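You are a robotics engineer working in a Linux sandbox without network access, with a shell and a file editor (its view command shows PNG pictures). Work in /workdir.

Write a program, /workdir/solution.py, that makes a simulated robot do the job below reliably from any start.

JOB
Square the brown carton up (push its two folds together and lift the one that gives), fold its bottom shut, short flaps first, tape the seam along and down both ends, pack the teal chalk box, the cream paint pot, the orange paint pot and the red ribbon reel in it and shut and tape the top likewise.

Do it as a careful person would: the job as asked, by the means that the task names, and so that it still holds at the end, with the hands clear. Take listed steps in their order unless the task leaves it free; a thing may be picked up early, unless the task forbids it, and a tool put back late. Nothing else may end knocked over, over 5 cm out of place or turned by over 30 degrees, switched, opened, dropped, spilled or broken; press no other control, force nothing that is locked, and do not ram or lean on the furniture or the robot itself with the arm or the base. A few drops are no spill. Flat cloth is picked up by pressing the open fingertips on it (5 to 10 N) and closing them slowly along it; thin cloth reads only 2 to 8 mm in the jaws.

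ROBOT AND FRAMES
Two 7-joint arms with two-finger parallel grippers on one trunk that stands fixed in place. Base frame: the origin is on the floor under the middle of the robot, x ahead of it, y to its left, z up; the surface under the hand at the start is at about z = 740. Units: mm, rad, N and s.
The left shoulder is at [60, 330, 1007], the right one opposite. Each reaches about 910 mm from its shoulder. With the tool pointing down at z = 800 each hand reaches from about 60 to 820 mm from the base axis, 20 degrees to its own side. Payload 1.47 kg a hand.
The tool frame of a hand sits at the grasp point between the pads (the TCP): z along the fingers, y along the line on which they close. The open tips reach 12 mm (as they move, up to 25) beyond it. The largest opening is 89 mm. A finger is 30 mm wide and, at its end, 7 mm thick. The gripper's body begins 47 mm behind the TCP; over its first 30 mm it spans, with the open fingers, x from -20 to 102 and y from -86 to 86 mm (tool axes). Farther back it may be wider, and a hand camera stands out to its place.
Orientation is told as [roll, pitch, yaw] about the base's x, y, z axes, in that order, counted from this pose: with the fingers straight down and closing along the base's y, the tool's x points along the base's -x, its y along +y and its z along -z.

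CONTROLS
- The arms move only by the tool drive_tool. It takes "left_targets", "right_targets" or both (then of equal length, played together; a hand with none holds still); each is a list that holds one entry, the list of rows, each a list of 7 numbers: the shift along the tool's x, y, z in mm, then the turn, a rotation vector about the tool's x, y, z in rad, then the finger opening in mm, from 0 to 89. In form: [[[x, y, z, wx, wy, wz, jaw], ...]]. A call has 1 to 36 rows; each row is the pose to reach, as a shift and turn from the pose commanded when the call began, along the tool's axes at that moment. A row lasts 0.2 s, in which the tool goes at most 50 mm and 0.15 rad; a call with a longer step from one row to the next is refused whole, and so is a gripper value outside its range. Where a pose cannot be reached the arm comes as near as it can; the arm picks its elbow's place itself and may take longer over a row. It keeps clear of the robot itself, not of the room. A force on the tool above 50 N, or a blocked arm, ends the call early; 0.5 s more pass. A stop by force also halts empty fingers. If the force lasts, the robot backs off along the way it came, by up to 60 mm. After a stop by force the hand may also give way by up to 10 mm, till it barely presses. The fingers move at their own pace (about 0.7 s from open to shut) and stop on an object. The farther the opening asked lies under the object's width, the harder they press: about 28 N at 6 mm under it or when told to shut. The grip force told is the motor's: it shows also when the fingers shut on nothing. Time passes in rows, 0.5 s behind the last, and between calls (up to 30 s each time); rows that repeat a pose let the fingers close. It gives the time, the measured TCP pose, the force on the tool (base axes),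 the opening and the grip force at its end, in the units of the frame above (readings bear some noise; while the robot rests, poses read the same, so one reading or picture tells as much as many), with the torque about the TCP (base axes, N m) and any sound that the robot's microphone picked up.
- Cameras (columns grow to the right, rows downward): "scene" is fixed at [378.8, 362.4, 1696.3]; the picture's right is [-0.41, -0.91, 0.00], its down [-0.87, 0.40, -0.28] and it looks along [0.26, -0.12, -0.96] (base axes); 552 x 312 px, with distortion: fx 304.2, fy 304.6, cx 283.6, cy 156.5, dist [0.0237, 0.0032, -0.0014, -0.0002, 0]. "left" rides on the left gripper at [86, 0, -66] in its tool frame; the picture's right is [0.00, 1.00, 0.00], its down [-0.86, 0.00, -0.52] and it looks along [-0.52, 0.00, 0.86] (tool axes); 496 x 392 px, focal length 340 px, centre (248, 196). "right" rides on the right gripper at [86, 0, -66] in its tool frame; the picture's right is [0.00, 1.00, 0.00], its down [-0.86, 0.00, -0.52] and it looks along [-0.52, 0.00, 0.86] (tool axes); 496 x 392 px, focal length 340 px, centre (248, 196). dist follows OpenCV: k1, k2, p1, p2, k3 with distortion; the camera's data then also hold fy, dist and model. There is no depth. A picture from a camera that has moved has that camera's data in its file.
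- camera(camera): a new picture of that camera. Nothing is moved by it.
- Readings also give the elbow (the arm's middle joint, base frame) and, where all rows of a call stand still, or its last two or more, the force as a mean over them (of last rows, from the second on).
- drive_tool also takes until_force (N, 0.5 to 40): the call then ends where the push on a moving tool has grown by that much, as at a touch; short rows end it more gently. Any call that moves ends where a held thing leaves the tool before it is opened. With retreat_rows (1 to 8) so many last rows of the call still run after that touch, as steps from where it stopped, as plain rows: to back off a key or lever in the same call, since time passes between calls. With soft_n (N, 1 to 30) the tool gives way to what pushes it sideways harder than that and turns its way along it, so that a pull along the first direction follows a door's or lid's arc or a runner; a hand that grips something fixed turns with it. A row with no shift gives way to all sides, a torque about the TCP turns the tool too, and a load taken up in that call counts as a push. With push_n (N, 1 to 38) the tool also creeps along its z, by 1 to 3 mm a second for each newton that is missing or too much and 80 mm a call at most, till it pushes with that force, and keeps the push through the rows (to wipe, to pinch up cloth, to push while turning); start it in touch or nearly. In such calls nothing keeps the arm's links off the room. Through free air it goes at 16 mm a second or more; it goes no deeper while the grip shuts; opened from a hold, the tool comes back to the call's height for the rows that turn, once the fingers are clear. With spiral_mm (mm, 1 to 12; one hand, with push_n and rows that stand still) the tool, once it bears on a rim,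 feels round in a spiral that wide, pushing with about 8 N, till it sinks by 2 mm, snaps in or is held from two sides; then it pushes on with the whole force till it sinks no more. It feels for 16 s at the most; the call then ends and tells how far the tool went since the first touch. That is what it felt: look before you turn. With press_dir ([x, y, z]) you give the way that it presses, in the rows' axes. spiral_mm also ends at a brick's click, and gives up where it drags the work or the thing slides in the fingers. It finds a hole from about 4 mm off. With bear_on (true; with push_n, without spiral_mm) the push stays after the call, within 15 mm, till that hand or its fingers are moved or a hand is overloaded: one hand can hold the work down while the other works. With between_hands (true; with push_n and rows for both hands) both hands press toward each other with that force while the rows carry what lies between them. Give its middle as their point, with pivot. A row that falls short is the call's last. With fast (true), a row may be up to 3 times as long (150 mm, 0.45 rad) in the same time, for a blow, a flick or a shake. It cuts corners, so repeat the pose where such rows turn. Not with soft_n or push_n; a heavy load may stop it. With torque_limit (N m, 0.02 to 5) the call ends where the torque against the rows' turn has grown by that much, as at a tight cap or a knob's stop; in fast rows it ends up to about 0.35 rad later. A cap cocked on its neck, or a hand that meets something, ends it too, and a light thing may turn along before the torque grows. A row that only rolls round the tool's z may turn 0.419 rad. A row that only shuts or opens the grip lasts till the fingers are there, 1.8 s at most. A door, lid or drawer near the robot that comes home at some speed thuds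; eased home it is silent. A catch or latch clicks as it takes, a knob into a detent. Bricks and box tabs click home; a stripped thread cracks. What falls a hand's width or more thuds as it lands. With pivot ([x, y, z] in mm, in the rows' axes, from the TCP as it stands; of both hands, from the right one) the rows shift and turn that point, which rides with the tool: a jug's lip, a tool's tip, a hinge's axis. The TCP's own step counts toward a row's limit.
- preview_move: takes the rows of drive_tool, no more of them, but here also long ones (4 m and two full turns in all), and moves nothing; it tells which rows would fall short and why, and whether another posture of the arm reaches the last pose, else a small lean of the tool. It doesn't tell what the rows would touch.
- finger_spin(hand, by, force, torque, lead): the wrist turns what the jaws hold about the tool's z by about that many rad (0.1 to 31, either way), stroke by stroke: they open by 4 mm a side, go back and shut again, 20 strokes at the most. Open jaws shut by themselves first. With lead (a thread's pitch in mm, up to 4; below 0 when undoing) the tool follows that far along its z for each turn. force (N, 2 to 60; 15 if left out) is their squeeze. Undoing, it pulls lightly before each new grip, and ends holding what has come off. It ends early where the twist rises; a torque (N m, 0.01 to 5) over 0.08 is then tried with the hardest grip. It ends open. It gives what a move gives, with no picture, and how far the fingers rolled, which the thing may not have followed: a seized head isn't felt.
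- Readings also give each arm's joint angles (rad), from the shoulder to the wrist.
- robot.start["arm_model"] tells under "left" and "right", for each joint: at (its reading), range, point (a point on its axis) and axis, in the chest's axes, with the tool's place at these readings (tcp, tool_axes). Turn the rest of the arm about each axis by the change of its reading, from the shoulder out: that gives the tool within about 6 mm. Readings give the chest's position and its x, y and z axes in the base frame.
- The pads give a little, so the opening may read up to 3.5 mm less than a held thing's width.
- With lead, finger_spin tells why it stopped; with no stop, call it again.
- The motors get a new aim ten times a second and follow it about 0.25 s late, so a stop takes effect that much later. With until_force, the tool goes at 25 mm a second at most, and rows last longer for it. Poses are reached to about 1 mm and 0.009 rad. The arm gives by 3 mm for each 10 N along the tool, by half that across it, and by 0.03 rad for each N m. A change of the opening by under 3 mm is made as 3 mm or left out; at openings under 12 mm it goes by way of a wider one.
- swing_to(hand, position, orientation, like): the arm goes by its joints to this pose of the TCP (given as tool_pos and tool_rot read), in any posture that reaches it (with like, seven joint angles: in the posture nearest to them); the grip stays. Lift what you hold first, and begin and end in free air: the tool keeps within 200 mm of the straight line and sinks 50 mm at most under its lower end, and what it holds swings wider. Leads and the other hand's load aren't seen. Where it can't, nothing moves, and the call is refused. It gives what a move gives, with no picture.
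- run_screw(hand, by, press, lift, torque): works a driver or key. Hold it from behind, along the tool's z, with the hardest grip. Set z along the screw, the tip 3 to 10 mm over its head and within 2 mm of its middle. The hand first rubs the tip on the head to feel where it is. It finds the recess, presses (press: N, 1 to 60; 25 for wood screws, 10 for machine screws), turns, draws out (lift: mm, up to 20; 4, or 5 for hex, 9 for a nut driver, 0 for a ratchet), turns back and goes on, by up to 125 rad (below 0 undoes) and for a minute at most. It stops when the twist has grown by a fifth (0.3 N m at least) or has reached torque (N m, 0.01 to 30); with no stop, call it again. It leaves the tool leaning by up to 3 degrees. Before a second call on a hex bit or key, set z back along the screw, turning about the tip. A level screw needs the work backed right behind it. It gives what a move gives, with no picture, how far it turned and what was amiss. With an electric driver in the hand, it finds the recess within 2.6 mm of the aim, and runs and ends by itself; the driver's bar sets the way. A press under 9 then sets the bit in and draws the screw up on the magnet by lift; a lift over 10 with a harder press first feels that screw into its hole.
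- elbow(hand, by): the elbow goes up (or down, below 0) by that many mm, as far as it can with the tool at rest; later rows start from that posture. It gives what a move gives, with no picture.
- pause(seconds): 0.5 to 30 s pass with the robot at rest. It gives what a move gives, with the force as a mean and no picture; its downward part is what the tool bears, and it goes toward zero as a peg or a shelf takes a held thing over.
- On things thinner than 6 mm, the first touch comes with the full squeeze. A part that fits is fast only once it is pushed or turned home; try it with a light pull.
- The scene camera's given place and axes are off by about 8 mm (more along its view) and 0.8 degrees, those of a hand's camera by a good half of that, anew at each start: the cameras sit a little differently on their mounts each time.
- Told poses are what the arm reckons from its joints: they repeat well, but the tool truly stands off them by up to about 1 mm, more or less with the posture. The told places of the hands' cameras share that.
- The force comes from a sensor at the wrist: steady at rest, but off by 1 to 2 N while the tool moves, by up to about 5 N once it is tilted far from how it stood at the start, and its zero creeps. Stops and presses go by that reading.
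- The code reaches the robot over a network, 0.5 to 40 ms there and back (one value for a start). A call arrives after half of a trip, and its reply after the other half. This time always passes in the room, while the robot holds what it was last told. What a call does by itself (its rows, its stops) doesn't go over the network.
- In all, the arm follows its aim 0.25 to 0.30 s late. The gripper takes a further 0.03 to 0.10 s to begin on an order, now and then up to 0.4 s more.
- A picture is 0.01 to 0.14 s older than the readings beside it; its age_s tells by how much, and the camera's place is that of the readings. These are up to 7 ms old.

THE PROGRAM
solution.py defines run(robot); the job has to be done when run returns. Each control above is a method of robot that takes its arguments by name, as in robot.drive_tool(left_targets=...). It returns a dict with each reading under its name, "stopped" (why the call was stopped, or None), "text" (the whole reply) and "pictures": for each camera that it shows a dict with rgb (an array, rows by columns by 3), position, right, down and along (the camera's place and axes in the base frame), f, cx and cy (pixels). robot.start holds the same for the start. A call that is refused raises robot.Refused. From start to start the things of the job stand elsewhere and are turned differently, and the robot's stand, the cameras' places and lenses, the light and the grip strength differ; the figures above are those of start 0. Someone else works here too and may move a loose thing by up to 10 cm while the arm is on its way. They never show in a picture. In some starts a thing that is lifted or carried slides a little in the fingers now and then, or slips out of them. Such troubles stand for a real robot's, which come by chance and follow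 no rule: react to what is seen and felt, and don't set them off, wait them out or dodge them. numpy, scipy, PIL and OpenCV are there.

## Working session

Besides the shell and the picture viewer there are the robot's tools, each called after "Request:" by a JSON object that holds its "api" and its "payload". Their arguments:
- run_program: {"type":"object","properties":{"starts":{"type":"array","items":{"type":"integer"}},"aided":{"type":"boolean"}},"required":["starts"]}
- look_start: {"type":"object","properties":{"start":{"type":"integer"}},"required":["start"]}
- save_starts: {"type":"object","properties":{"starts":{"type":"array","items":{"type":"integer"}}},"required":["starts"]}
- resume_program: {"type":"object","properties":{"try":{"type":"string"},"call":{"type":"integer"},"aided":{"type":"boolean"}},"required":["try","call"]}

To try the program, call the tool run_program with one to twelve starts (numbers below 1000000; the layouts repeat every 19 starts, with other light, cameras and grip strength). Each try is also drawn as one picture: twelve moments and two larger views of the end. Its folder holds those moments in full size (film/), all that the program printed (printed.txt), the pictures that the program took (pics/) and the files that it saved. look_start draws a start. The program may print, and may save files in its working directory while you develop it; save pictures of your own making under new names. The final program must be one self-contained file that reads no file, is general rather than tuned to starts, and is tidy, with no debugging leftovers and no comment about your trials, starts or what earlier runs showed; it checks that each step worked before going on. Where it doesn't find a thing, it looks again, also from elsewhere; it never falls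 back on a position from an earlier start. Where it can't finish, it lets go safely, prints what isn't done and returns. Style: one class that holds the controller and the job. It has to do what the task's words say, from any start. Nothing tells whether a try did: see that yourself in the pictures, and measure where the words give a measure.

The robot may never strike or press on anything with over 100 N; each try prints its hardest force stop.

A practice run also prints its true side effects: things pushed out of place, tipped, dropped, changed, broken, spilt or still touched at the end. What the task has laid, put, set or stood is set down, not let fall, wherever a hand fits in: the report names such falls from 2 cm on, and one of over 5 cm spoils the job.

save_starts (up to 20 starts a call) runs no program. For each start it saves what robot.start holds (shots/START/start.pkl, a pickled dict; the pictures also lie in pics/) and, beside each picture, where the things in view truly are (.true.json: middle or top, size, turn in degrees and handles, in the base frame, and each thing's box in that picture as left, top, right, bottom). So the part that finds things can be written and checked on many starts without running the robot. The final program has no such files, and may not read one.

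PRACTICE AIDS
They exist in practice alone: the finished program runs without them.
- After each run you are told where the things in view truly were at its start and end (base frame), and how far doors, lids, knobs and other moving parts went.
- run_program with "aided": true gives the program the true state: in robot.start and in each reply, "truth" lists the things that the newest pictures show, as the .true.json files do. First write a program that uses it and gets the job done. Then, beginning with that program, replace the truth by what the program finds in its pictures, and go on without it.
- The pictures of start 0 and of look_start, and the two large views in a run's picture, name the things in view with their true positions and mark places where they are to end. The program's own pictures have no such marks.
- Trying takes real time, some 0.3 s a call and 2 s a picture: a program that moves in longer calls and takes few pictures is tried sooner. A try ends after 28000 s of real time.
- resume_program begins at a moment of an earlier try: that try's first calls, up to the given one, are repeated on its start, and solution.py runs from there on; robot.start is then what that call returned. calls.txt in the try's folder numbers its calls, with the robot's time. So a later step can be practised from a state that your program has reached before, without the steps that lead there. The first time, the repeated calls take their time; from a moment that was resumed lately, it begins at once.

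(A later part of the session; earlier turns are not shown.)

View /workdir/runs/058_start9/film.png

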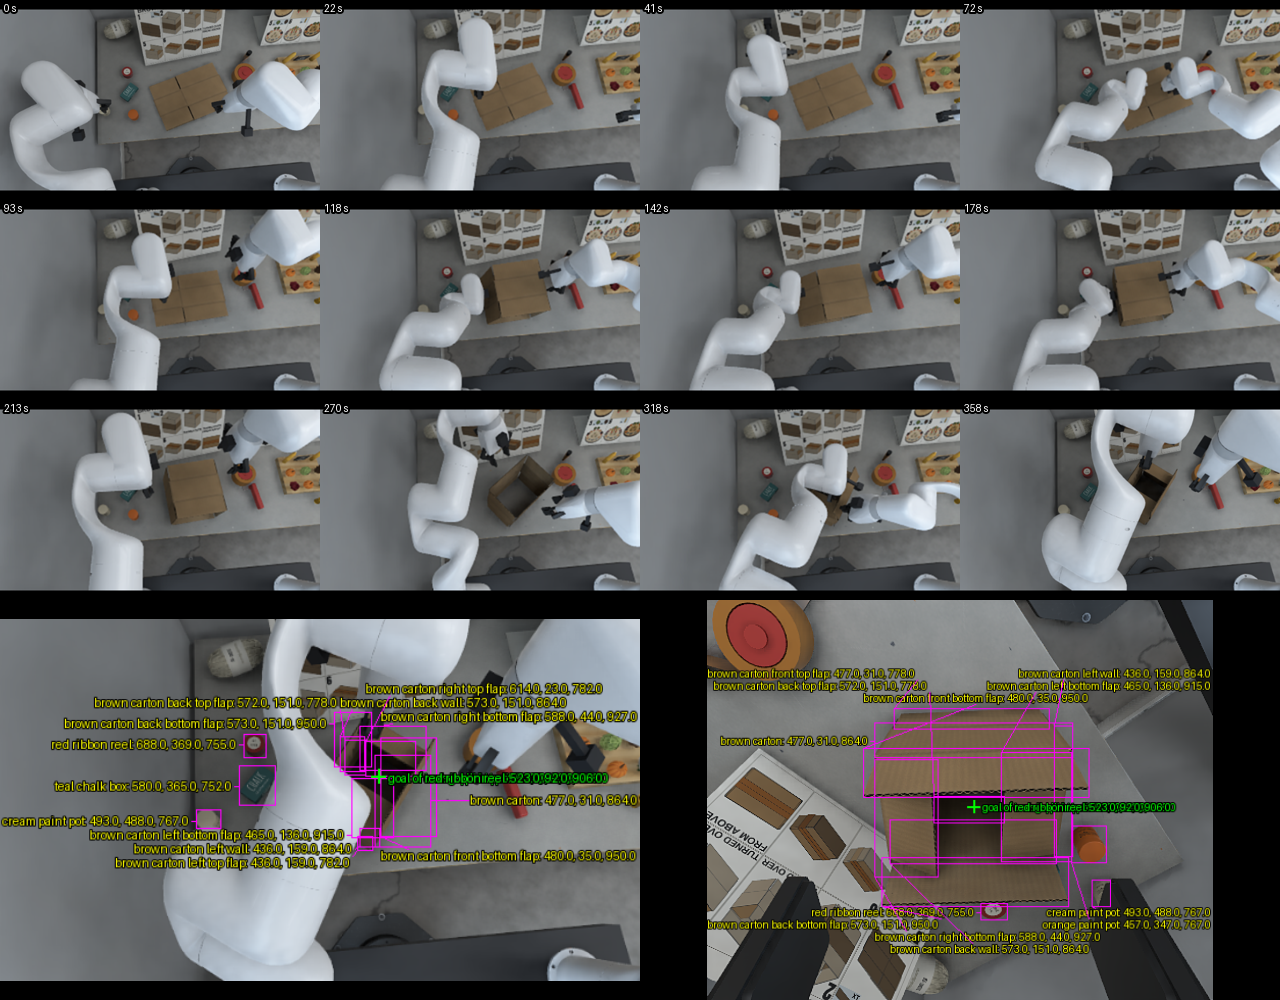

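```bash
cd /workdir; wc -l src/*.py; cat src/a_head.py src/a_shapes.py src/b_motion.py
```

```text
  117 src/a_head.py
  115 src/a_shapes.py
  363 src/b_motion.py
  148 src/c_eyes.py
   38 src/c_room.py
  187 src/d_find.py
  278 src/e_square.py
   67 src/f_flaps.py
  140 src/g_tape.py
   83 src/h_pack.py
 1536 total
"""Squares up a flat carton, tapes its bottom, packs four things in it and tapes its top.

Lengths are in mm and angles in degrees. A pose is (position, rotation matrix); a way point is
(position, rotation matrix, jaw opening). A place on the table is (x, y, yaw).
"""
import itertools
import math
import re

import cv2
import numpy as np
from scipy.optimize import least_squares
from scipy.spatial.transform import Rotation

X, Y, Z = np.eye(3)
HANDS = ('left', 'right')
TOOL_DOWN = np.diag([-1.0, 1.0, -1.0])
TABLE = 740.0
CAMERA_PLACE, CAMERA_TILT = np.array([86.0, 0.0, -66.0]), 31.1
FINGER_EDGE = 13.6


def vec(*values):
    return np.array(values, float)


def unit(v):
    return np.asarray(v, float) / np.linalg.norm(v)


def sin(angle):
    return math.sin(math.radians(angle))


def cos(angle):
    return math.cos(math.radians(angle))


def wrap(angle):
    return (angle + 180) % 360 - 180


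def heading(v):
    return math.degrees(math.atan2(v[1], v[0]))


def along(yaw):
    return vec(cos(yaw), sin(yaw), 0)


def turn(axis, angle):
    return Rotation.from_rotvec(unit(axis) * math.radians(angle)).as_matrix()


def rotation_between(a, b):
    """Rotation vector, in a's axes, that takes orientation a to b."""
    return Rotation.from_matrix(a.T @ b).as_rotvec()


def frame(z, x):
    """The orientation with this z axis and its x axis as near to x as can be."""
    z = unit(z)
    x = unit(x - z * np.dot(x, z))
    return np.column_stack([x, np.cross(z, x), z])


def axes(place, height=0.0):
    """The point at this height over a place on the table, and the place's two level axes."""
    return vec(place[0], place[1], TABLE + height), along(place[2]), along(place[2] + 90)


def tip_reach(opening):
    """How far the fingertips reach beyond the TCP."""
    return math.sqrt(55 ** 2 - (opening / 2 - 9) ** 2) - 29.9


def tool(yaw, lean=0.0):
    """Fingers down and the camera towards yaw; with a lean the fingers point to the camera's side."""
    return frame(-Z * cos(lean) + along(yaw) * sin(lean), along(yaw))


def viewpoint(target, yaw=0.0, tilt=0.0, distance=400.0):
    """The way point from which the camera sees a target, from the side at yaw and tilt off the vertical."""
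    rotation = tool(yaw, CAMERA_TILT - tilt - 4)
    return target + (Z * cos(tilt) + along(yaw) * sin(tilt)) * distance - rotation @ CAMERA_PLACE, rotation, 89


def palm_frame(out, tilt, forth=-Z, camera=1):
    """Both fingers' side edges face against out and lean in by tilt; the camera is outside (1) or inside (-1)."""
    return frame(forth * cos(tilt) - out * sin(tilt), out * camera)


def palm(point, out, tilt, forth=-Z, camera=1):
    """The way point that sets the inner corners of the half open fingertips on both sides of a point."""
    rotation = palm_frame(out, tilt, forth, camera)
    return point - rotation @ vec(-FINGER_EDGE * camera, 0, tip_reach(60)), rotation, 60


def on_flap(hinge, out, fold, lever, rotation, opening=0, off=0.0):
    """The way point with the fingertips on the outside of a flap that is folded so far, at lever from its hinge."""
    normal = out * cos(fold) + Z * sin(fold)
    bulk = 15 * abs(rotation[:, 0] @ normal) + (opening / 2 + 5) * abs(rotation[:, 1] @ normal)
    tip = hinge + (Z * cos(fold) - out * sin(fold)) * lever + normal * (3.5 + off + bulk)
    return tip - rotation[:, 2] * tip_reach(opening), rotation, opening


def raised(way, by):
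    return (way[0] + Z * by, *way[1:])


def swing_of(direction):
    """The shortest rotation that takes straight down to this direction."""
    axis = np.cross(-Z, direction)
    if np.linalg.norm(axis) < 1e-9:
        return np.eye(3)
    return turn(axis, math.degrees(math.acos(np.clip(-direction[2], -1, 1))))

# Shapes: each is a list of convex bodies (corner points, colour).

LENGTH, WIDTH, HEIGHT, CARD = 220.0, 150.0, 96.0, 3.5
FLAP, FLAT = 75.0, 2.0
GOODS = {'teal chalk box': ('teal', 88.0, 50.0, 24.0), 'cream paint pot': ('cream', 47.0, 47.0, 54.0),
         'orange paint pot': ('orange', 47.0, 47.0, 54.0), 'red ribbon reel': ('red', 54.0, 54.0, 31.0)}
COLOURS = {'card': (0.46, 0.04), 'orange': (1.05, 0.07), 'red': (0.72, -0.35), 'teal': (-0.42, 0.19),
           'cream': (0.13, 0.03)}
CORNERS = np.array(list(itertools.product((0, 1), repeat=3)), float)


def brick(corner, *edges):
    return corner + CORNERS @ np.array(edges)


def drum(x, y, radius, low, high):
    return np.array([(x + radius * cos(a), y + radius * sin(a), z) for a in range(0, 360, 15) for z in (low, high)])


def placed(bodies, origin, rotation):
    return [(points @ rotation.T + origin, colour) for points, colour in bodies]


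def tube(corner=90.0, upper=(0, 0), lower=(0, 0)):
    """The carton about its middle: x along the long walls, z along the tube.

    corner is the angle between its walls; upper and lower tell how far the (short, long) flaps are folded.
    """
    slant = along(corner) * WIDTH
    ring = np.array([0 * X, X * LENGTH, X * LENGTH + slant, slant]) - (X * LENGTH + slant) / 2
    bodies = []
    for i, start in enumerate(ring):
        side = ring[(i + 1) % 4] - start
        forth = unit(side)
        out = vec(forth[1], -forth[0], 0)
        bodies.append(brick(start - Z * HEIGHT / 2, side, out * CARD, Z * HEIGHT))
        for up, folds in ((Z, upper), (-Z, lower)):
            fold = folds[1 - i % 2]
            hinge = start + forth * 3 + up * (HEIGHT / 2 - CARD * (i % 2))
            bodies.append(brick(hinge, side - forth * 6, (out * cos(fold) + up * sin(fold)) * CARD,
                                (up * cos(fold) - out * sin(fold)) * FLAP))
    return [(body, 'card') for body in bodies]


def lying_tube(values):
    """The carton on a long wall, at (x, y, yaw, corner angle); the flat blank is one such."""
    middle, u, v = axes(values, CARD + sin(values[3]) * WIDTH / 2)
    return placed(tube(values[3]), middle, np.column_stack([u, Z, -v]))


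def flat_blank(values):
    return lying_tube((*values, FLAT))


def standing_tube(values):
    """The carton on its open flaps, at (x, y, yaw, corner angle, folds of the short and long upper flaps)."""
    return placed(tube(values[3], values[4:6]), axes(values, WAIST[standing_tube])[0], turn(Z, values[2]))


def carton_on_end(place):
    """The carton on a short wall, with its shut end ahead."""
    middle, u, v = axes(place, LENGTH / 2 + CARD)
    return placed(tube(90, (90, 90)), middle, np.column_stack([-Z, v, u]))


def upright_carton(values):
    """The carton on its shut bottom; values as for the standing tube."""
    return placed(tube(values[3], values[4:6], (90, 90)), axes(values, WAIST[upright_carton])[0], turn(Z, values[2]))


WAIST = {standing_tube: 124.0, upright_carton: 51.5}


def good(name):
    """The shape of one of the goods, as a function of its place."""
    colour, length, width, height = GOODS[name]
    if length > width:
        body = brick(vec(-length / 2, -width / 2, 0), X * length, Y * width, Z * height)
    else:
        body = drum(0, 0, width / 2 - 0.5, 0, height)
    return lambda place: placed([(body, colour)], axes(place)[0], turn(Z, place[2]))


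# The tape gun in its own axes: x from the handle to the roller, z along the roller.
GUN_HUB = vec(35.7, 10.3, 0)
GUN = [(drum(*GUN_HUB[:2], 53.3, -23, 24.5), 'orange'), (drum(*GUN_HUB[:2], 36.1, 24.4, 24.9), 'red'),
       (brick(vec(-152, -27.2, -13.2), X * 128, Y * 21.4, Z * 26.4), 'red')]
GUN_HEIGHT = 29.0
ROLLER, NOSE, GUN_GRIP = vec(141.5, -51, 0), vec(150, -17, -29), vec(-48, -17, 1)
GUN_SEAT = (vec(-55, -17, -2), tool(0, 45))


def lying_gun(place):
    return placed(GUN, axes(place, GUN_HEIGHT)[0], turn(Z, place[2]))


def gun_frame(u, slope):
    """The gun's axes with its roller across u and its handle raised by slope from the direction against u."""
    x = u * cos(slope) - Z * sin(slope)
    y = u * sin(slope) + Z * cos(slope)
    return np.column_stack([x, y, np.cross(x, y)])


def gun_pose(seat, roller, u, slope):
    """The way point that puts the roller at a point; seat is the tool's pose in the gun's axes."""
    basis = gun_frame(u, slope)
    return roller + basis @ (seat[0] - ROLLER), basis @ seat[1], 0


# How far the blank slides while it opens, and the carton's yaw while it is packed.
SLIDE, PACKING_YAW = 90.0, -5.0
# Each thing's grip height, the hand's lean, offset along the carton and yaw in it, the height that the
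# thing is set down on, and the opening that lets it go.
PACKING = {'teal chalk box': (30, 8, 0, -40, 7, 56), 'cream paint pot': (48, -20, -79, 0, 7, 51),
           'orange paint pot': (48, -20, 79, -180, 7, 51), 'red ribbon reel': (31, 5, 0, -33, 31, 60)}

class Unfinished(Exception):
    """A step of the job could not be done."""


class Slipped(Unfinished):
    """What a hand held has left its fingers."""


class CartonJob:
    """The controller of both arms, what they see, and the steps of the job."""

    def __init__(self, robot):
        self.robot = robot
        self.now = robot.start
        self.heard = []
        self.aim = {}
        self.jaw = {hand: min(89.0, robot.start[hand + '_width']) for hand in HANDS}
        self.chain = {hand: self.read_chain(robot.start['arm_model'][hand]) for hand in HANDS}
        self.mount = {hand: np.zeros(6) for hand in HANDS}
        self.grey = {}
        self.held = {}
        self.places = {}
        self.front = self.side = self.leaflet = self.station = None
        self.carton = self.shape = self.seat = self.lean_error = None
        self.sync()

    # Readings

    def pose(self, hand):
        rotation = Rotation.from_euler('xyz', self.now[hand + '_tool_rot']).as_matrix()
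        return vec(*self.now[hand + '_tool_pos']), rotation @ TOOL_DOWN

    def force(self, hand):
        return vec(*self.now[hand + '_ft_force'])

    def width(self, hand):
        return self.now[hand + '_width']

    def joints(self, hand):
        return vec(*self.now[hand + '_joint angles'])

    def sync(self, hands=HANDS):
        for hand in hands:
            self.aim[hand] = self.pose(hand)

    def note(self, reply):
        self.now = reply
        if reply.get('heard'):
            self.heard.append(reply['heard'])
        return reply

    # The arms' kinematics and the room that they take

    def read_chain(self, model):
        chest = vec(*self.now['chest position'])
        axis = np.array([unit(a) for a in model['axis']])
        cross = [np.cross(np.eye(3), a) for a in axis]
        return dict(at=vec(*model['at']), range=np.array(model['range']).T, axis=axis, cross=cross,
                    cross2=[k @ k for k in cross], point=np.array(model['point']) + chest,
                    tcp=vec(*model['tcp']) + chest,
                    rotation=Rotation.from_matrix(np.array(model['tool_axes']).T).as_matrix())

    def forward(self, hand, q):
        """The tool's pose, and each joint's point and axis, at these joint angles."""
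        chain = self.chain[hand]
        rotation, shift = np.eye(3), np.zeros(3)
        points, directions = np.empty((7, 3)), np.empty((7, 3))
        for i, angle in enumerate(q - chain['at']):
            points[i] = rotation @ chain['point'][i] + shift
            directions[i] = rotation @ chain['axis'][i]
            rotation = rotation + rotation @ (math.sin(angle) * chain['cross'][i]
                                              + (1 - math.cos(angle)) * chain['cross2'][i])
            shift = points[i] - rotation @ chain['point'][i]
        return rotation @ chain['tcp'] + shift, rotation @ chain['rotation'], points, directions

    @staticmethod
    def jacobian(at, _, points, directions):
        return np.vstack([np.cross(directions, at - points).T / 300, directions.T])

    def refine(self, hand, position, rotation, q, third=0.15):
        """Joint angles near q for this pose, or None; third is how readily the third joint turns."""
        low, high = self.chain[hand]['range']
        for _ in range(25):
            at, facing, points, directions = self.forward(hand, q)
            error = np.r_[(position - at) / 300, facing @ rotation_between(facing, rotation)]
            if np.linalg.norm(error) < 2e-3:
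                return q
            jacobian = self.jacobian(at, facing, points, directions)
            eased = jacobian.T * vec(1, 1, third, 1, 1, 1, 1)[:, None]
            step = eased @ np.linalg.solve(jacobian @ eased + 1e-3 * np.eye(6), error)
            q = np.clip(q + step * min(1, 0.4 / np.abs(step).max()), low + 0.04, high - 0.04)
        return None

    def inverse(self, hand, position, rotation):
        """Joint angles with the elbow up for this pose, or None if there are none."""
        sense = self.chain[hand]['axis'][0][2]
        wrist = position - rotation[:, 2] * 247 - self.chain[hand]['point'][0]
        roll = math.radians(heading(wrist) - self.twist(hand, position, rotation)) * sense
        for fifth, last in ((0, roll), (-1.7, -2), (1.7, 2), (-1.7, 1), (1.7, -1)) if np.linalg.norm(wrist) < 780 else ():
            q = self.refine(hand, position, rotation, vec(math.radians(heading(wrist)) * sense, 0.1, 0, 2, fifth, 1, last))
            if q is not None:
                return q
        return None

    def twist(self, hand, position, rotation):
        """The camera's yaw, counted so that the last joint needn't pass its limit."""
        yaw = heading((swing_of(rotation[:, 2]).T @ rotation)[:, 0])
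        bearing = heading(position - rotation[:, 2] * 247 - self.chain[hand]['point'][0])
        return bearing + wrap(yaw - bearing)

    @staticmethod
    def hand_balls(position, rotation, opening):
        """Balls (x, y, z, radius) that make up a hand with its camera and wrist."""
        tip, half = tip_reach(opening), opening / 2
        balls = [(0, 0, -122, 40), (-30, 0, -103, 27), (89, 0, -80, 21), (55, 0, -92, 14),
                 (0, 0, -170, 42), (0, 0, -215, 43), (0, 0, -262, 45)]
        for side in (-1, 1):
            balls += [(x, side * (half + 3), tip - 6, 6) for x in (-9, 9)]
            balls += [(0, side * (half + 9), tip - 32, 15), (0, side * (44 + 0.7 * half), -50, 13),
                      (0, side * 15, -80, 37)]
        balls = np.array(balls, float)
        balls[:, :3] = balls[:, :3] @ rotation.T + position
        return balls

    def arm_balls(self, hand, q):
        """Balls that make up the elbow and the forearm, which bows to the outer side."""
        _, _, points, directions = self.forward(hand, q)
        elbow, wrist = points[3], points[5]
        bow = directions[5] * (72 if hand == 'left' else -72)
        across = directions[3] * np.sign(directions[3][1])
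        balls = [(*(elbow + across * side), 52) for side in ((-40, 62) if hand == 'left' else (-62, 40))]
        balls += [(*(elbow + (wrist - elbow) * part), 48) for part in (0.25, 0.45, 1)]
        balls += [(*(wrist + bow), 42), (*(wrist + bow + (elbow - wrist) * 0.25), 36)]
        return np.array(balls)

    @staticmethod
    def gap(balls, blocks):
        """Least gap between balls and upright blocks (x, y, yaw, half length, half width, rounding, top)."""
        blocks = np.array(blocks, float)
        dx, dy = (balls[:, None, i] - blocks[:, i] for i in (0, 1))
        c, s = np.cos(np.radians(blocks[:, 2])), np.sin(np.radians(blocks[:, 2]))
        a, b = np.abs(dx * c + dy * s) - blocks[:, 3], np.abs(dy * c - dx * s) - blocks[:, 4]
        level = np.hypot(np.maximum(a, 0), np.maximum(b, 0)) + np.minimum(np.maximum(a, b), 0) - blocks[:, 5]
        up = balls[:, None, 2] - blocks[:, 6]
        outside = np.hypot(np.maximum(level, 0), np.maximum(up, 0))
        return float((outside + np.minimum(np.maximum(level, up), 0) - balls[:, None, 3]).min())

    # Moving

    def play(self, paths, **options):
        """Drives the hands through their rows; False if the robot stopped or fell short."""
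        count = max(len(path) for path in paths.values())
        paths = {hand: path + path[-1:] * (count - len(path)) for hand, path in paths.items()}
        first = alarms = 0
        while first < count:
            targets = {}
            for hand, path in paths.items():
                origin, basis = self.aim[hand]
                targets[hand + '_targets'] = [[
                    [float(value) for value in (*(basis.T @ (p - origin)), *rotation_between(basis, r), jaw)]
                    for p, r, jaw in path[first:first + 36]]]
            reply = self.note(self.robot.drive_tool(**targets, **options))
            for hand, path in paths.items():
                position, rotation, self.jaw[hand] = path[first:first + 36][-1]
                self.aim[hand] = (position, rotation)
            resting = {hand: [self.way(hand)] * count for hand in HANDS}
            if reply['stopped']:
                self.sync()
            self.check_hold()
            if reply['stopped']:
                row = re.search(r'row (\d+)', reply['stopped'])
                alarms += 1
                if 'left the tool' not in reply['stopped'] or not row or alarms > 4:
                    return False
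                paths = paths if options else {**resting, **paths}
                first += max(0, int(row.group(1)) - 2)
                continue
            short = [hand for hand in paths if hand + ' hand out of reach' in reply['text'] and self.is_off(hand)]
            if short:
                self.sync(short)
                return False
            first += 36
        return True

    def check_hold(self):
        for hand, (name, width) in list(self.held.items()):
            if self.width(hand) < width - 9:
                del self.held[hand]
                raise Slipped(f'the {name} slipped out of the hand')

    def is_off(self, hand):
        """Whether the tool stands farther from its aim than its load explains."""
        position, rotation = self.pose(hand)
        load = np.linalg.norm(self.force(hand))
        return (np.linalg.norm(position - self.aim[hand][0]) > 2 + 0.8 * load
                or np.linalg.norm(rotation_between(rotation, self.aim[hand][1])) > 0.015 + 0.008 * load)

    def way(self, hand, way=None):
        """A way point, completed from the hand's present aim."""
        present = (*self.aim[hand], self.jaw[hand])
        way = tuple(way or ()) + (None,) * 3
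        return tuple(old if new is None else new for old, new in zip(present, way))

    @staticmethod
    def rows_for(a, b, step, spin):
        return max(1, math.ceil(max(np.linalg.norm(b[0] - a[0]) / step,
                                    np.linalg.norm(rotation_between(a[1], b[1])) / spin)))

    @staticmethod
    def between(a, b, count):
        spin = rotation_between(a[1], b[1])
        return [(a[0] + (b[0] - a[0]) * part, a[1] @ Rotation.from_rotvec(spin * part).as_matrix(), b[2])
                for part in np.arange(1, count + 1) / count]

    def move(self, hand, *ways, step=30, spin=0.1, rest=0, **options):
        """Straight lines through the way points; step and spin are the most that a row may go."""
        path = [self.way(hand)]
        for way in ways:
            way = self.way(hand, way)
            path += self.between(path[-1], way, self.rows_for(path[-1], way, step, spin))
        return self.play({hand: path[1:] + path[-1:] * rest}, **options)

    def move_both(self, *pairs, step=30, spin=0.1, rest=0, **options):
        """As move, with a (left, right) pair of way points that are reached together."""
        paths = {hand: [self.way(hand)] for hand in HANDS}
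        for pair in pairs:
            ends = {hand: self.way(hand, way) for hand, way in zip(HANDS, pair)}
            count = max(self.rows_for(paths[hand][-1], ends[hand], step, spin) for hand in HANDS)
            for hand in HANDS:
                paths[hand] += self.between(paths[hand][-1], ends[hand], count)
        return self.play({hand: path[1:] + path[-1:] * rest for hand, path in paths.items()}, **options)

    def shift(self, hand, by, **options):
        return self.move(hand, (self.aim[hand][0] + by,), **options)

    def grip(self, hand, opening):
        return self.move(hand, (None, None, opening), rest=1)

    def touch(self, hand, by, force):
        """Moves gently until the hand meets something; False if it doesn't."""
        self.shift(hand, by, step=2, until_force=force)
        return bool(self.now['stopped'])

    def press(self, hand, direction, force, give, zero, most=4.0):
        """Moves along a direction until the hand pushes with a force; give is the mm that a newton takes."""
        for _ in range(7):
            missing = force + (self.force(hand) - zero) @ direction
            if abs(missing) < 1.5:
                return True
            self.shift(hand, direction * np.clip(missing * give, -most, most), step=3, rest=3)
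        return False

    def flight(self, hand, goal, height, pace):
        """Rows that rise to a height, cross over and come down to the goal, easing in and out."""
        start, goal = self.way(hand), self.way(hand, goal)
        twists = [self.twist(hand, *start[:2]), self.twist(hand, *goal[:2])]
        sense = self.chain[hand]['axis'][0][2]
        q = self.joints(hand)
        if abs(q[6]) > 2.2:
            twists[0] += 360 * round((math.degrees((q[0] - q[6]) * sense) - twists[0]) / 360)
        high = [vec(*way[0][:2], max(way[0][2], height)) for way in (start, goal)]

        def crossing(part):
            facing = unit(start[1][:, 2] * (1 - part) + goal[1][:, 2] * part)
            return (high[0] + (high[1] - high[0]) * part,
                    swing_of(facing) @ tool(twists[0] + (twists[1] - twists[0]) * part), goal[2])

        course = self.between(start, (high[0], *start[1:]), 20)
        course += [crossing(part) for part in np.arange(1, 61) / 60]
        course += self.between((high[1], *goal[1:]), goal, 20)
        course.insert(0, start)
        cost = np.cumsum([0] + [max(np.linalg.norm(b[0] - a[0]) / 45,
                                    np.linalg.norm(rotation_between(a[1], b[1])) / 0.135, 1e-6)
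                                for a, b in zip(course, course[1:])]) / pace
        speeds = np.ones(math.ceil(cost[-1]) + 3)
        for stop in range(0, 200, 36):
            for offset, speed in ((0, 0.3), (-1, 0.3), (1, 0.7), (-2, 0.7)):
                if 0 <= stop + offset < len(speeds):
                    speeds[stop + offset] = speed
        speeds = np.r_[speeds, np.ones(len(speeds) // 18), 0.7, 0.3]
        rows = []
        for at in np.interp(np.cumsum(speeds) / speeds.sum() * cost[-1], cost, np.arange(len(cost))):
            i = min(int(at), len(course) - 2)
            a, b = course[i], course[i + 1]
            spin = Rotation.from_rotvec(rotation_between(a[1], b[1]) * (at - i)).as_matrix()
            rows.append((a[0] + (b[0] - a[0]) * (at - i), a[1] @ spin, b[2]))
        return rows

    def fly(self, height=0.0, pace=1.0, **goals):
        """Takes one hand or both through free air to their goals."""
        paths = {hand: self.flight(hand, goal, height, pace) for hand, goal in goals.items()}
        for hand, rows in paths.items():
            self.set_elbow(hand, rows)
        if self.play(paths):
            for hand in goals:
                self.set_elbow(hand)
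            return True
        return (len(goals) > 1 and not self.now['stopped']
                and all([self.fly(height, pace, **{hand: goal}) for hand, goal in goals.items()]))

    def wall_room(self, q):
        """The gap between the left arm and the wall."""
        return (self.side or 475) + 10 - (self.arm_balls('left', q) @ (0, 1, 0, 1)).max()

    def postures(self, hand, position, rotation, q):
        """Chains of joint angles that lead from q to other places of the elbow, with the tool at rest."""
        yield [q]
        for sense in (-1, 1):
            chain, way = [q], vec(-1, 0, 1, 0, 0, 0, 0) * sense
            for _ in range(4):
                free = np.linalg.svd(self.jacobian(*self.forward(hand, chain[-1])))[2][-1]
                way = free * np.sign(free @ way)
                chain = chain + [self.refine(hand, position, rotation, chain[-1] + way * 0.45, 1)]
                if chain[-1] is None:
                    break
                yield chain

    def rehearse(self, hand, chain, rows):
        """The joint angles that follow a chain as the tool goes through rows, or None if it can't."""
        for row in rows:
            chain = chain + [self.refine(hand, *row[:2], chain[-1], 1)]
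            if chain[-1] is None:
                return None
        return np.array(chain)

    def best_posture(self, hand, way, q, rows):
        """(ease, chain, course) for the posture from which the arm keeps off the wall and its wrist stays bent."""
        best = (-200, [q], np.array([q]))
        for chain in self.postures(hand, *way[:2], q):
            course = self.rehearse(hand, chain, rows)
            if course is None:
                continue
            later = course[len(chain) - 1:]
            ease = (min(40, *map(self.wall_room, course[min(1, len(course) - 1):])) - 40 if hand == 'left' else 0)
            ease -= 10 * max(0, abs(later[-1, 2]) - 0.2) + 40 * np.clip(0.45 - later[:, 5].min(), 0, 0.7)
            ease -= 30 * max(0, np.abs(later[:, 4]).max() - 2.5) + 100 * (later[-1, 5] < 0 and abs(later[-1, 4]) > 1.5)
            ease -= len(chain) + 1 if len(chain) > 1 else 0
            if ease > best[0]:
                best = (ease, chain, later)
            if best[0] > -3:
                break
        return best

    def set_elbow(self, hand, rows=()):
        """Swings the elbow, which drifts as the arm moves, to its best place for the coming rows."""
        if hand == 'right' and hand in self.held:
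            return
        position, rotation = self.aim[hand]
        for q in self.best_posture(hand, self.aim[hand], self.joints(hand), rows)[1][1:]:
            try:
                self.note(self.robot.swing_to(
                    hand=hand, position=position.tolist(), like=q.tolist(),
                    orientation=Rotation.from_matrix(rotation @ TOOL_DOWN).as_euler('xyz').tolist()))
            except self.robot.Refused:
                return
            self.ensure(not self.now['stopped'], "the arm met something")

    @staticmethod
    def ensure(condition, trouble):
        if not condition:
            raise Unfinished(trouble)
```

```bash
cd /workdir; cat src/c_eyes.py src/c_room.py
```

```text
    # Seeing

    def view(self, hand):
        """A new picture of a hand's camera, as warmth, greenness and lightness against the table's grey."""
        picture = self.robot.camera(camera=hand)['pictures'][hand]
        return self.develop(hand, picture)

    def develop(self, hand, picture):
        red, green, blue = np.log(cv2.GaussianBlur(picture['rgb'].astype(np.float32), (0, 0), 0.8) + 6).transpose(2, 0, 1)
        tint = np.dstack([red - blue, green - (red + blue) / 2, (red + green + blue) / 3])
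        if hand not in self.grey:
            plain = (np.abs(tint[..., 0]) < 0.22) & (np.abs(tint[..., 1]) < 0.1)
            plain &= tint[..., 2] > np.percentile(tint[..., 2], 60) - 0.4
            self.grey[hand] = np.median(tint[plain], axis=0)
        tint -= self.grey[hand]
        rows, columns = np.indices(tint.shape[:2])
        fingers = (tint[..., 2] < -0.45) & (np.abs(tint[..., :2]).max(axis=2) < 0.25) & (rows > picture['cy'] + 35)
        if self.width(hand) > 80:
            fingers &= np.abs(columns - picture['cx']) > 90
        tint[cv2.dilate(fingers.astype(np.uint8), np.ones((7, 7))) > 0] = np.nan
        basis = np.column_stack([picture[name] for name in ('right', 'down', 'along')])
        return dict(hand=hand, tint=tint, position=vec(*picture['position']), basis=basis,
                    darkest=-1.0, f=picture['f'], centre=vec(picture['cx'], picture['cy']) - 0.5)

    def project(self, view, points):
        """Pixels (column, row) of points, with the camera's mount as it has been measured."""
        mount = self.mount[view['hand']]
        local = (points - view['position']) @ view['basis'] - mount[:3]
        local = local + np.cross(local, np.radians(mount[3:]))
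        return local[..., :2] / np.maximum(local[..., 2:], 5) * view['f'] + view['centre']

    @staticmethod
    def likeness(view, colour):
        """How much each pixel has of a colour, from 0 to 1."""
        if colour not in view:
            hue = vec(*COLOURS[colour])
            strength = np.linalg.norm(hue)
            share = view['tint'][..., :2] @ hue / strength ** 2
            astray = np.abs(view['tint'][..., :2] @ vec(-hue[1], hue[0])) / strength
            like = np.minimum(share, 2.2 - astray / (0.03 + 0.1 * strength * np.maximum(share, 1)))
            if colour in ('card', 'cream'):
                like = np.minimum(like, (1.9 - share) * 3 if colour == 'card' else 3 - share)
            view[colour] = np.nan_to_num(np.clip(like * (view['tint'][..., 2] > -1.7), 0, 1), nan=0.5).astype(np.float32)
        return view[colour]

    @staticmethod
    def sample(image, pixels, outside=np.nan):
        flat = np.clip(pixels, -9, 9999).reshape(-1, 2).astype(np.float32)
        flat = np.resize(flat, (len(flat) // 1000 + 1, 1000, 2))
        values = cv2.remap(image, flat, None, cv2.INTER_LINEAR, borderValue=float(outside))
        return values.ravel()[:pixels.size // 2].reshape(pixels.shape[:-1])

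    def outline(self, view, bodies):
        """Points on a shape's outline in a picture: (two corners, the part between them, the normal, colour)."""
        marks, first = [], 0
        cover = {colour: np.zeros(view['tint'].shape[:2], np.float32) for _, colour in bodies}
        for points, colour in bodies:
            pixels = np.clip(self.project(view, points), -3000, 3000)
            hull = cv2.convexHull(pixels.astype(np.float32), returnPoints=False)[:, 0]
            cv2.fillConvexPoly(cover[colour], np.round(pixels[hull] * 16).astype(np.int32), 1, shift=4)
            for a, b in zip(hull, np.roll(hull, -1)):
                side = pixels[b] - pixels[a]
                count = round(np.linalg.norm(side) / 5)
                normal = vec(side[1], -side[0]) / (np.linalg.norm(side) + 1e-9)
                for part in (np.arange(count) + 0.5) / max(count, 1):
                    marks.append((first + a, first + b, part, *normal, *(pixels[a] + side * part),
                                  list(cover).index(colour)))
            first += len(points)
        marks = np.array(marks).reshape(-1, 8)
        for index, colour in enumerate(cover):
            mine = marks[marks[:, 7] == index]
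            inner, outer, beyond = (self.sample(cover[colour], mine[:, 5:7] + mine[:, 3:5] * out) for out in (-3, 2, 5))
            yield colour, mine[(inner > 0.9) & (outer < 0.1) & (beyond < 0.1)]

    def edges(self, view, bodies, reach):
        """Where the picture has each colour's edge near the outline, and how many points could be tried."""
        steps = np.arange(-reach - 3, reach + 3.1, 0.5)
        found, tried = [], 0
        for colour, marks in self.outline(view, bodies):
            pixels = marks[:, None, 5:7] + marks[:, None, 3:5] * steps[:, None]
            like = np.nan_to_num(self.sample(self.likeness(view, colour), pixels), nan=0.5)
            total = np.cumsum(like, axis=1) - like / 2
            drop = (2 * total[:, 6:-6] - total[:, :-12] - total[:, 12:]) / 6
            best = np.argmax(drop - 0.15 * np.abs(steps[6:-6]) / reach, axis=1)
            rows = np.arange(len(marks))
            inner, outer = like[rows, best], like[rows, best + 12]
            middle = ((total[rows, best + 12] - total[rows, best]) / 12 - outer) / np.maximum(inner - outer, 0.1)
            offset = steps[best] + 6 * np.clip(middle, 0.2, 0.8)
            light = self.sample(view['tint'][..., 2].copy(), marks[:, 5:7] + marks[:, 3:5] * (offset[:, None] + 4))
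            clear = light > view['darkest']
            marks[:, 5:7] += marks[:, 3:5] * offset[:, None]
            found.append(marks[clear & (drop[rows, best] > 0.4)])
            tried += clear.sum()
        return np.vstack(found), tried

    def fit(self, shape, guess, spread, views, reaches=(12, 6, 3, 3), calibrate=False):
        """The shape's values that lay its outline on the pictures' edges, and the share of it that matches."""
        count = len(guess)
        guess, spread = vec(*guess), vec(*spread)
        if calibrate:
            guess, spread = np.r_[guess, np.zeros(12)], np.r_[spread, np.tile([5, 5, 5, 0.4, 0.4, 0.4], 2)]

        def misfit(values):
            if calibrate:
                self.mount = dict(zip(HANDS, values[count:].reshape(2, 6)))
            corners = np.vstack([points for points, _ in shape(values[:count])])
            errors = []
            for view, (marks, _) in zip(views, seen):
                a, b = corners[marks[:, 0].astype(int)], corners[marks[:, 1].astype(int)]
                pixels = self.project(view, a + (b - a) * marks[:, 2:3])
                errors.append(((pixels - marks[:, 5:7]) * marks[:, 3:5]).sum(axis=1))
            return np.concatenate(errors)

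        def robust(values):
            errors = misfit(values) / (reach / 4)
            return np.r_[errors / (1 + errors ** 2) ** 0.4, (values - guess) / spread]

        values = np.r_[guess[:count], *self.mount.values()][:len(guess)]
        for reach in reaches:
            seen = [self.edges(view, shape(values[:count]), reach) for view in views]
            values = least_squares(robust, values, x_scale=spread, max_nfev=12, ftol=1e-4).x
        matching = (np.abs(misfit(values)) < 1.5).sum()
        return values[:count], matching / max(20, sum(tried for _, tried in seen))

    def search(self, shape, guess, views, span, turns, step=10):
        """The place within a span and these turns where the shape best covers its colours."""
        origin = vec(guess[0], guess[1], 0)
        grid = np.arange(-span, span + 1, step)
        shifts = np.array([(x, y, 0) for x in grid for y in grid])
        best = (-1, None)
        for angle in turns:
            scores = []
            for colour in {colour for _, colour in shape(guess)}:
                points = np.vstack([(body + (body.mean(axis=0) - body) * 0.12)[::max(1, len(body) // 16 * 2 - 1)]
                                    for body, own in shape((*guess[:2], guess[2] + angle, *guess[3:])) if own == colour])
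                for view in views:
                    if 'soft ' + colour not in view:
                        like = np.where(view['tint'][..., 2] < -1.0, np.maximum(0.5, self.likeness(view, colour)),
                                        self.likeness(view, colour))
                        view['soft ' + colour] = cv2.GaussianBlur(like, (0, 0), 2.5)
                    pixels = self.project(view, shifts[:, None] + points)
                    scores.append(self.sample(view['soft ' + colour], pixels, 0.5).mean(axis=1))
            score = np.mean(scores, axis=0)
            if score.max() > best[0]:
                best = (score.max(), (*(origin + shifts[score.argmax()])[:2], guess[2] + angle, *guess[3:]))
        return vec(*best[1])


    def steps_across(self, views, middles, runs, normal):
        """Steps in lightness across lines on the table, and where they lead from bare table to something grey."""
        points = middles[:, None] + runs
        sides = [np.concatenate([np.dstack([
            self.sample(view['tint'][..., i].copy(), self.project(view, points + normal * side)) for i in range(3)])
            for view in views], axis=1) for side in (-18, -5, 5, 18)]
        usable = np.all([np.abs(side[..., 0]) < 0.15 for side in sides], axis=0)
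        usable &= (sides[1][..., 2] > -0.8) & (np.abs(sides[0][..., 2] - sides[1][..., 2]) < 0.1)
        return np.nan_to_num(sides[2][..., 2] - sides[1][..., 2]), usable

    def table_front(self, views, inside):
        """The x of the table's front edge, looked for from a point on the table."""
        xs = np.arange(inside, 100, -2)
        step, usable = self.steps_across(views, np.outer(xs, X) + Z * TABLE, np.outer(range(-300, 420, 8), Y), -X)
        scores = (usable & (np.abs(step) > 0.08)).sum(axis=1) / (usable.sum(axis=1) + 40)
        first = np.argmax(scores > 0.6 * scores.max())
        return float(xs[first + 2]) if scores.max() > 0.25 and first < len(xs) - 2 else None

    def table_side(self, views, front):
        """The y of the dark gap between the table and the wall."""
        ys = np.arange(340, 760, 2)
        step, usable = self.steps_across(views, np.outer(ys, Y) + Z * TABLE,
                                         np.outer(front + np.arange(20, 480, 5), X), Y)
        scores = (np.clip(-step, -0.15, 0.15) * usable).sum(axis=1) / (usable.sum(axis=1) + 20)
        return float(ys[scores.argmax()]) if scores.max() > 0.02 else None

    def leaflet_foot(self, views, front, y):
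        """The middle and the yaw of the leaflet's lower edge, looked for about this y."""
        xs, best = front + np.arange(330, 600, 3), (0.2, None)
        for yaw, aside in itertools.product(range(-18, 19, 2), range(-90, 91, 30)):
            step, usable = self.steps_across(views, np.outer(xs, X) + vec(0, y + aside, TABLE),
                                             np.outer(range(-204, 205, 12), along(yaw + 90)), along(yaw))
            marked = usable & (step > 0.15)
            scores = (marked.sum(axis=1) - (usable & ~marked).sum(axis=1) / 2) / 50
            if scores.max() > best[0]:
                best = (scores.max(), (float(xs[scores.argmax()]), y + aside, yaw))
        return best[1]
```

```bash
cd /workdir; cat src/d_find.py
```

```text
    # Finding things

    def look(self, height=1080.0, **ways):
        """Flies the hands to their viewpoints and returns what they see."""
        self.fly(height, **ways)
        return [self.view(hand) for hand in ways]

    def overhead(self, hand, x, y, distance=420.0):
        """A view straight down on a point of the table, or from as near to it as the arm gets."""
        way = viewpoint(vec(x, min(y, (self.side or 475) - 170), TABLE), distance=distance)
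        while self.inverse(hand, *way[:2]) is None and way[0][0] > 300:
            way = (way[0] - X * 20, *way[1:])
        return self.look(**{hand: way})

    def park(self, *hands):
        for hand in hands:
            self.fly(1080, **{hand: (vec(330, 250 if hand == 'left' else -270, 1100), tool(0), 89)})

    def locate(self, shape, guesses, spread, views, span=130, least=0.6):
        """The values of a shape near one of the guesses or within a span of it; None if the pictures don't show it."""
        best = (least, None)
        for wide, guess in itertools.product((0, span) if span else (0,), guesses):
            if best[0] < 0.85:
                start = self.search(shape, guess, views, wide, range(-30, 31, 6)) if wide else guess
                values, share = self.fit(shape, start, spread, views)
                if share > best[0]:
                    best = (share, values)
        return best[1]

    def slot_is_left(self, place, views):
        """Whether the dark slots between the blank's upper flaps lie on the side against its yaw."""
        middle, u, v = axes(place, 11)
        darkness = []
        for side in (-1, 1):
            points = middle + np.array([[u * (side * 35 + a) + v * b for a in range(-8, 9)]
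                                        for b in (-110, -90, -70, 70, 90, 110)])
            light = np.vstack([self.sample(view['tint'][..., 2].copy(), self.project(view, points)) for view in views])
            darkness.append(np.nan_to_num(np.ptp(light, axis=1)).sum())
        return darkness[0] > darkness[1]

    def survey(self):
        """Finds the blank, measures the cameras' mounts on it, and maps the table and the things on it."""
        for x in (500, 620, 400):
            views = self.look(right=(vec(x, -120, 1090), tool(-90), 89)) + self.look(left=(vec(x, 220, 1090), tool(90), 89))
            blank = self.search(flat_blank, (x, 50, -90), views, 240, range(-90, 90, 8), 20)
            blank, share = self.fit(flat_blank, blank, (50, 50, 20), views, (20, 12, 6, 5), calibrate=True)
            if share > 0.6:
                break
        else:
            raise Unfinished("the flat carton wasn't found")
        x, y = np.clip(blank[0], 420, 600), np.clip(blank[1], -40, 140)
        self.park('right')
        views += self.look(left=(vec(x, y + 10, 1080), tool(-90), 89))
        views += self.look(0, left=(vec(x - 40, y + 120, 900), tool(0, 10), 89))
        left = self.overhead('left', x - 60, 300) + self.overhead('left', x + 130, 300)
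        views += self.look(right=(vec(x, y - 80, 1080), tool(90), 89))
        views += self.look(0, right=(vec(x - 40, y - 110, 920), tool(0, 10), 89))
        right = self.overhead('right', x + 130, y - 60) + self.overhead('right', x + 20, y - 310)
        views += left + right
        blank, _ = self.fit(flat_blank, blank, (50, 50, 20), views, (8, 5, 3, 3), calibrate=True)
        blank[2] = wrap(blank[2] + (90 if self.slot_is_left(blank, views[:2]) else 270)) - 90
        self.carton, self.shape = vec(*blank, FLAT), lying_tube
        self.front = self.table_front(views, round(blank[0]) - 60) or blank[0] - 130
        self.side = self.table_side(left, self.front) or 450.0
        self.leaflet = self.leaflet_foot(views, self.front, self.side - 480) or (self.front + 375, self.side - 480, 0)
        for name in GOODS:
            self.places[name] = self.spot(name, left)
        self.places['gun'] = self.spot_gun(right[1:])
        for name in [name for name, place in self.places.items() if place is None]:
            self.find(name)

    def blobs(self, view, colour, height):
        """Points at a height under the middles of a picture's patches of a colour."""
        mask = cv2.morphologyEx((self.likeness(view, colour) > 0.6).astype(np.uint8), cv2.MORPH_OPEN, np.ones((4, 4)))
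        _, _, stats, middles = cv2.connectedComponentsWithStats(cv2.dilate(mask, np.ones((7, 7))))
        for area, middle in zip(stats[1:, 4], middles[1:]):
            ray = view['basis'] @ vec(*((middle - view['centre']) / view['f']), 1)
            depth = (TABLE + height - view['position'][2]) / ray[2]
            if depth > 0 and 900 < area * (depth / view['f']) ** 2 < 14000:
                yield view['position'] + ray * depth

    def spot(self, name, views):
        """Where one of the goods stands on the table, or None."""
        colour, length, width, height = GOODS[name]
        shape, best = good(name), (0.55, None)
        for point in [point for view in views for point in self.blobs(view, colour, height * 0.7)]:
            if self.front - 10 < point[0] < self.front + 540 and self.side - 640 < point[1] < self.side + 10:
                guess = self.search(shape, (*point[:2], 0), views, 16, range(0, 180, 10) if length > width else [0], 4)
                place, share = self.fit(shape, guess, (20, 20, 20), views, (8, 5, 3))
                if share > best[0]:
                    best = (share, place)
        return best[1]

    def spot_gun(self, views):
        """Where the tape gun lies, or None: its red handle leads away from the red hub of its roll."""
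        handle = np.array([(x, -17, -12) for x in range(-130, -30, 10)]) - GUN_HUB
        best = (0.7, None)
        for view in views:
            for hub in self.blobs(view, 'red', 54):
                lines = np.array([hub + handle @ turn(Z, yaw).T for yaw in range(360)])
                red = self.sample(cv2.GaussianBlur(self.likeness(view, 'red'), (0, 0), 4), self.project(view, lines), 0)
                yaw = wrap(red.mean(axis=1).argmax())
                if red.mean(axis=1).max() > 0.45:
                    place, share = self.fit(lying_gun, (*(hub - turn(Z, yaw) @ GUN_HUB)[:2], yaw), (20, 20, 20), views)
                    best = max(best, (share, place), key=lambda pair: pair[0])
        return best[1]

    def find(self, name):
        """Looks for the gun or one of the goods, first where it last was."""
        hand, y = ('right', self.side - 780) if name == 'gun' else ('left', self.side - 170)
        last = [self.places[name][:2]] if self.places.get(name) is not None else []
        inward = -150 if hand == 'left' else 150
        for x, y in last + [(self.front + depth, y + aside) for aside in (0, inward) for depth in (300, 140, 430)]:
            views = self.overhead(hand, x, y, 400)
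            place = self.spot_gun(views) if name == 'gun' else self.spot(name, views)
            if place is not None:
                self.places[name] = place
                return place
        raise Unfinished(f"the {name} wasn't found")

    def find_carton(self, shape, *guesses, spread=(15, 15, 6, 4, 10, 5)):
        """Looks at the carton from both sides and notes how it stands; returns the views."""
        spread = spread[:len(guesses[0])]
        target = np.mean([points.mean(axis=0) for points, _ in shape(guesses[0])], axis=0)
        for yaws, tilt, distance in (((100, -80), 33, 430), ((125, -110), 30, 460), ((70, -130), 25, 400)):
            ways = [viewpoint(target, yaw, tilt, distance) for yaw in yaws]
            for hand, way in zip(HANDS, ways):
                while self.inverse(hand, *way[:2]) is None and way[0][0] > 300:
                    way[0][0] -= 15
            views = self.look(**dict(zip(HANDS, ways)))
            values = self.locate(shape, guesses, spread, views)
            if values is not None:
                self.carton, self.shape = values, shape
                return views
        raise Unfinished("the carton isn't as it should be")

    def obstacles(self, *without):
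        """Blocks for the wall, the leaflet, what stands behind and on the far right, and the loose things."""
        foot, forth, _ = axes(self.leaflet)
        blocks = [(500, self.side + 510, 0, 2000, 500, 0, 3000), (500, self.side - 1245, 0, 2000, 300, 0, 835),
                  (self.front + 720, self.side - 130, 0, 200, 130, 0, 835)]
        blocks += [(*(foot + forth * (back + 100))[:2], self.leaflet[2], 100, 235, 0, top)
                   for back, top in ((-5, 790), (12, 845), (32, 900), (52, 955), (72, 1010))]
        for name, place in self.places.items():
            if name in without or place is None:
                continue
            if name == 'gun':
                middle, u, v = axes(place)
                blocks += [(*(middle + u * a + v * b)[:2], place[2], *size) for a, b, *size in (
                    (36, 10, 0, 0, 54, 798), (-88, -17, 65, 11, 0, 783), (55, -25, 100, 25, 13, 798))]
            else:
                _, length, width, height = GOODS[name]
                size = (length / 2, width / 2, 0) if length > width else (0, 0, width / 2)
                blocks.append((*place[:3], *size, TABLE + height))
        return blocks

    @staticmethod
    def rim_balls(place, length, width):
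        """Small balls round a footprint on the table."""
        middle, u, v = axes(place, 10)
        rim = [(a, b) for a in np.linspace(-1, 1, 15) for b in (-1, 1)]
        rim += [(a, b) for a in (-1, 1) for b in np.linspace(-0.8, 0.8, 9)]
        return np.array([(*(middle + u * a * length / 2 + v * b * width / 2), 1) for a, b in rim])

    def arm_room(self, hand, way, blocks):
        """The gap that elbow and forearm keep at a way point; far below zero if it is out of reach."""
        q = self.inverse(hand, *way[:2])
        if q is None:
            return -100.0
        other = self.chain[HANDS[hand == 'left']]['point'][0]
        return self.gap(self.arm_balls(hand, q), blocks + [(*other[:2], 0, 0, 0, 90, 1400)])

    def choose(self, options, blocks, enough=18.0):
        """The value of the option (value, cost, balls, {hand: way points}) with most room for its cost, and that room."""
        ranked = []
        for value, cost, balls, ways in options:
            ways = [(hand, way) for hand in ways for way in ways[hand]]
            balls = np.vstack([*balls, *(self.hand_balls(*way) for _, way in ways)])
            ranked.append((min(enough, self.gap(balls, blocks)), cost, value, ways))
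        best = (-np.inf, None, None)
        for room, cost, value, ways in sorted(ranked, key=lambda option: option[1] - option[0]):
            for hand, way in ways:
                if room - cost > best[0]:
                    room = min(room, self.arm_room(hand, way, blocks))
            if room - cost > best[0]:
                best = (room - cost, value, room)
        return best[1:]
```

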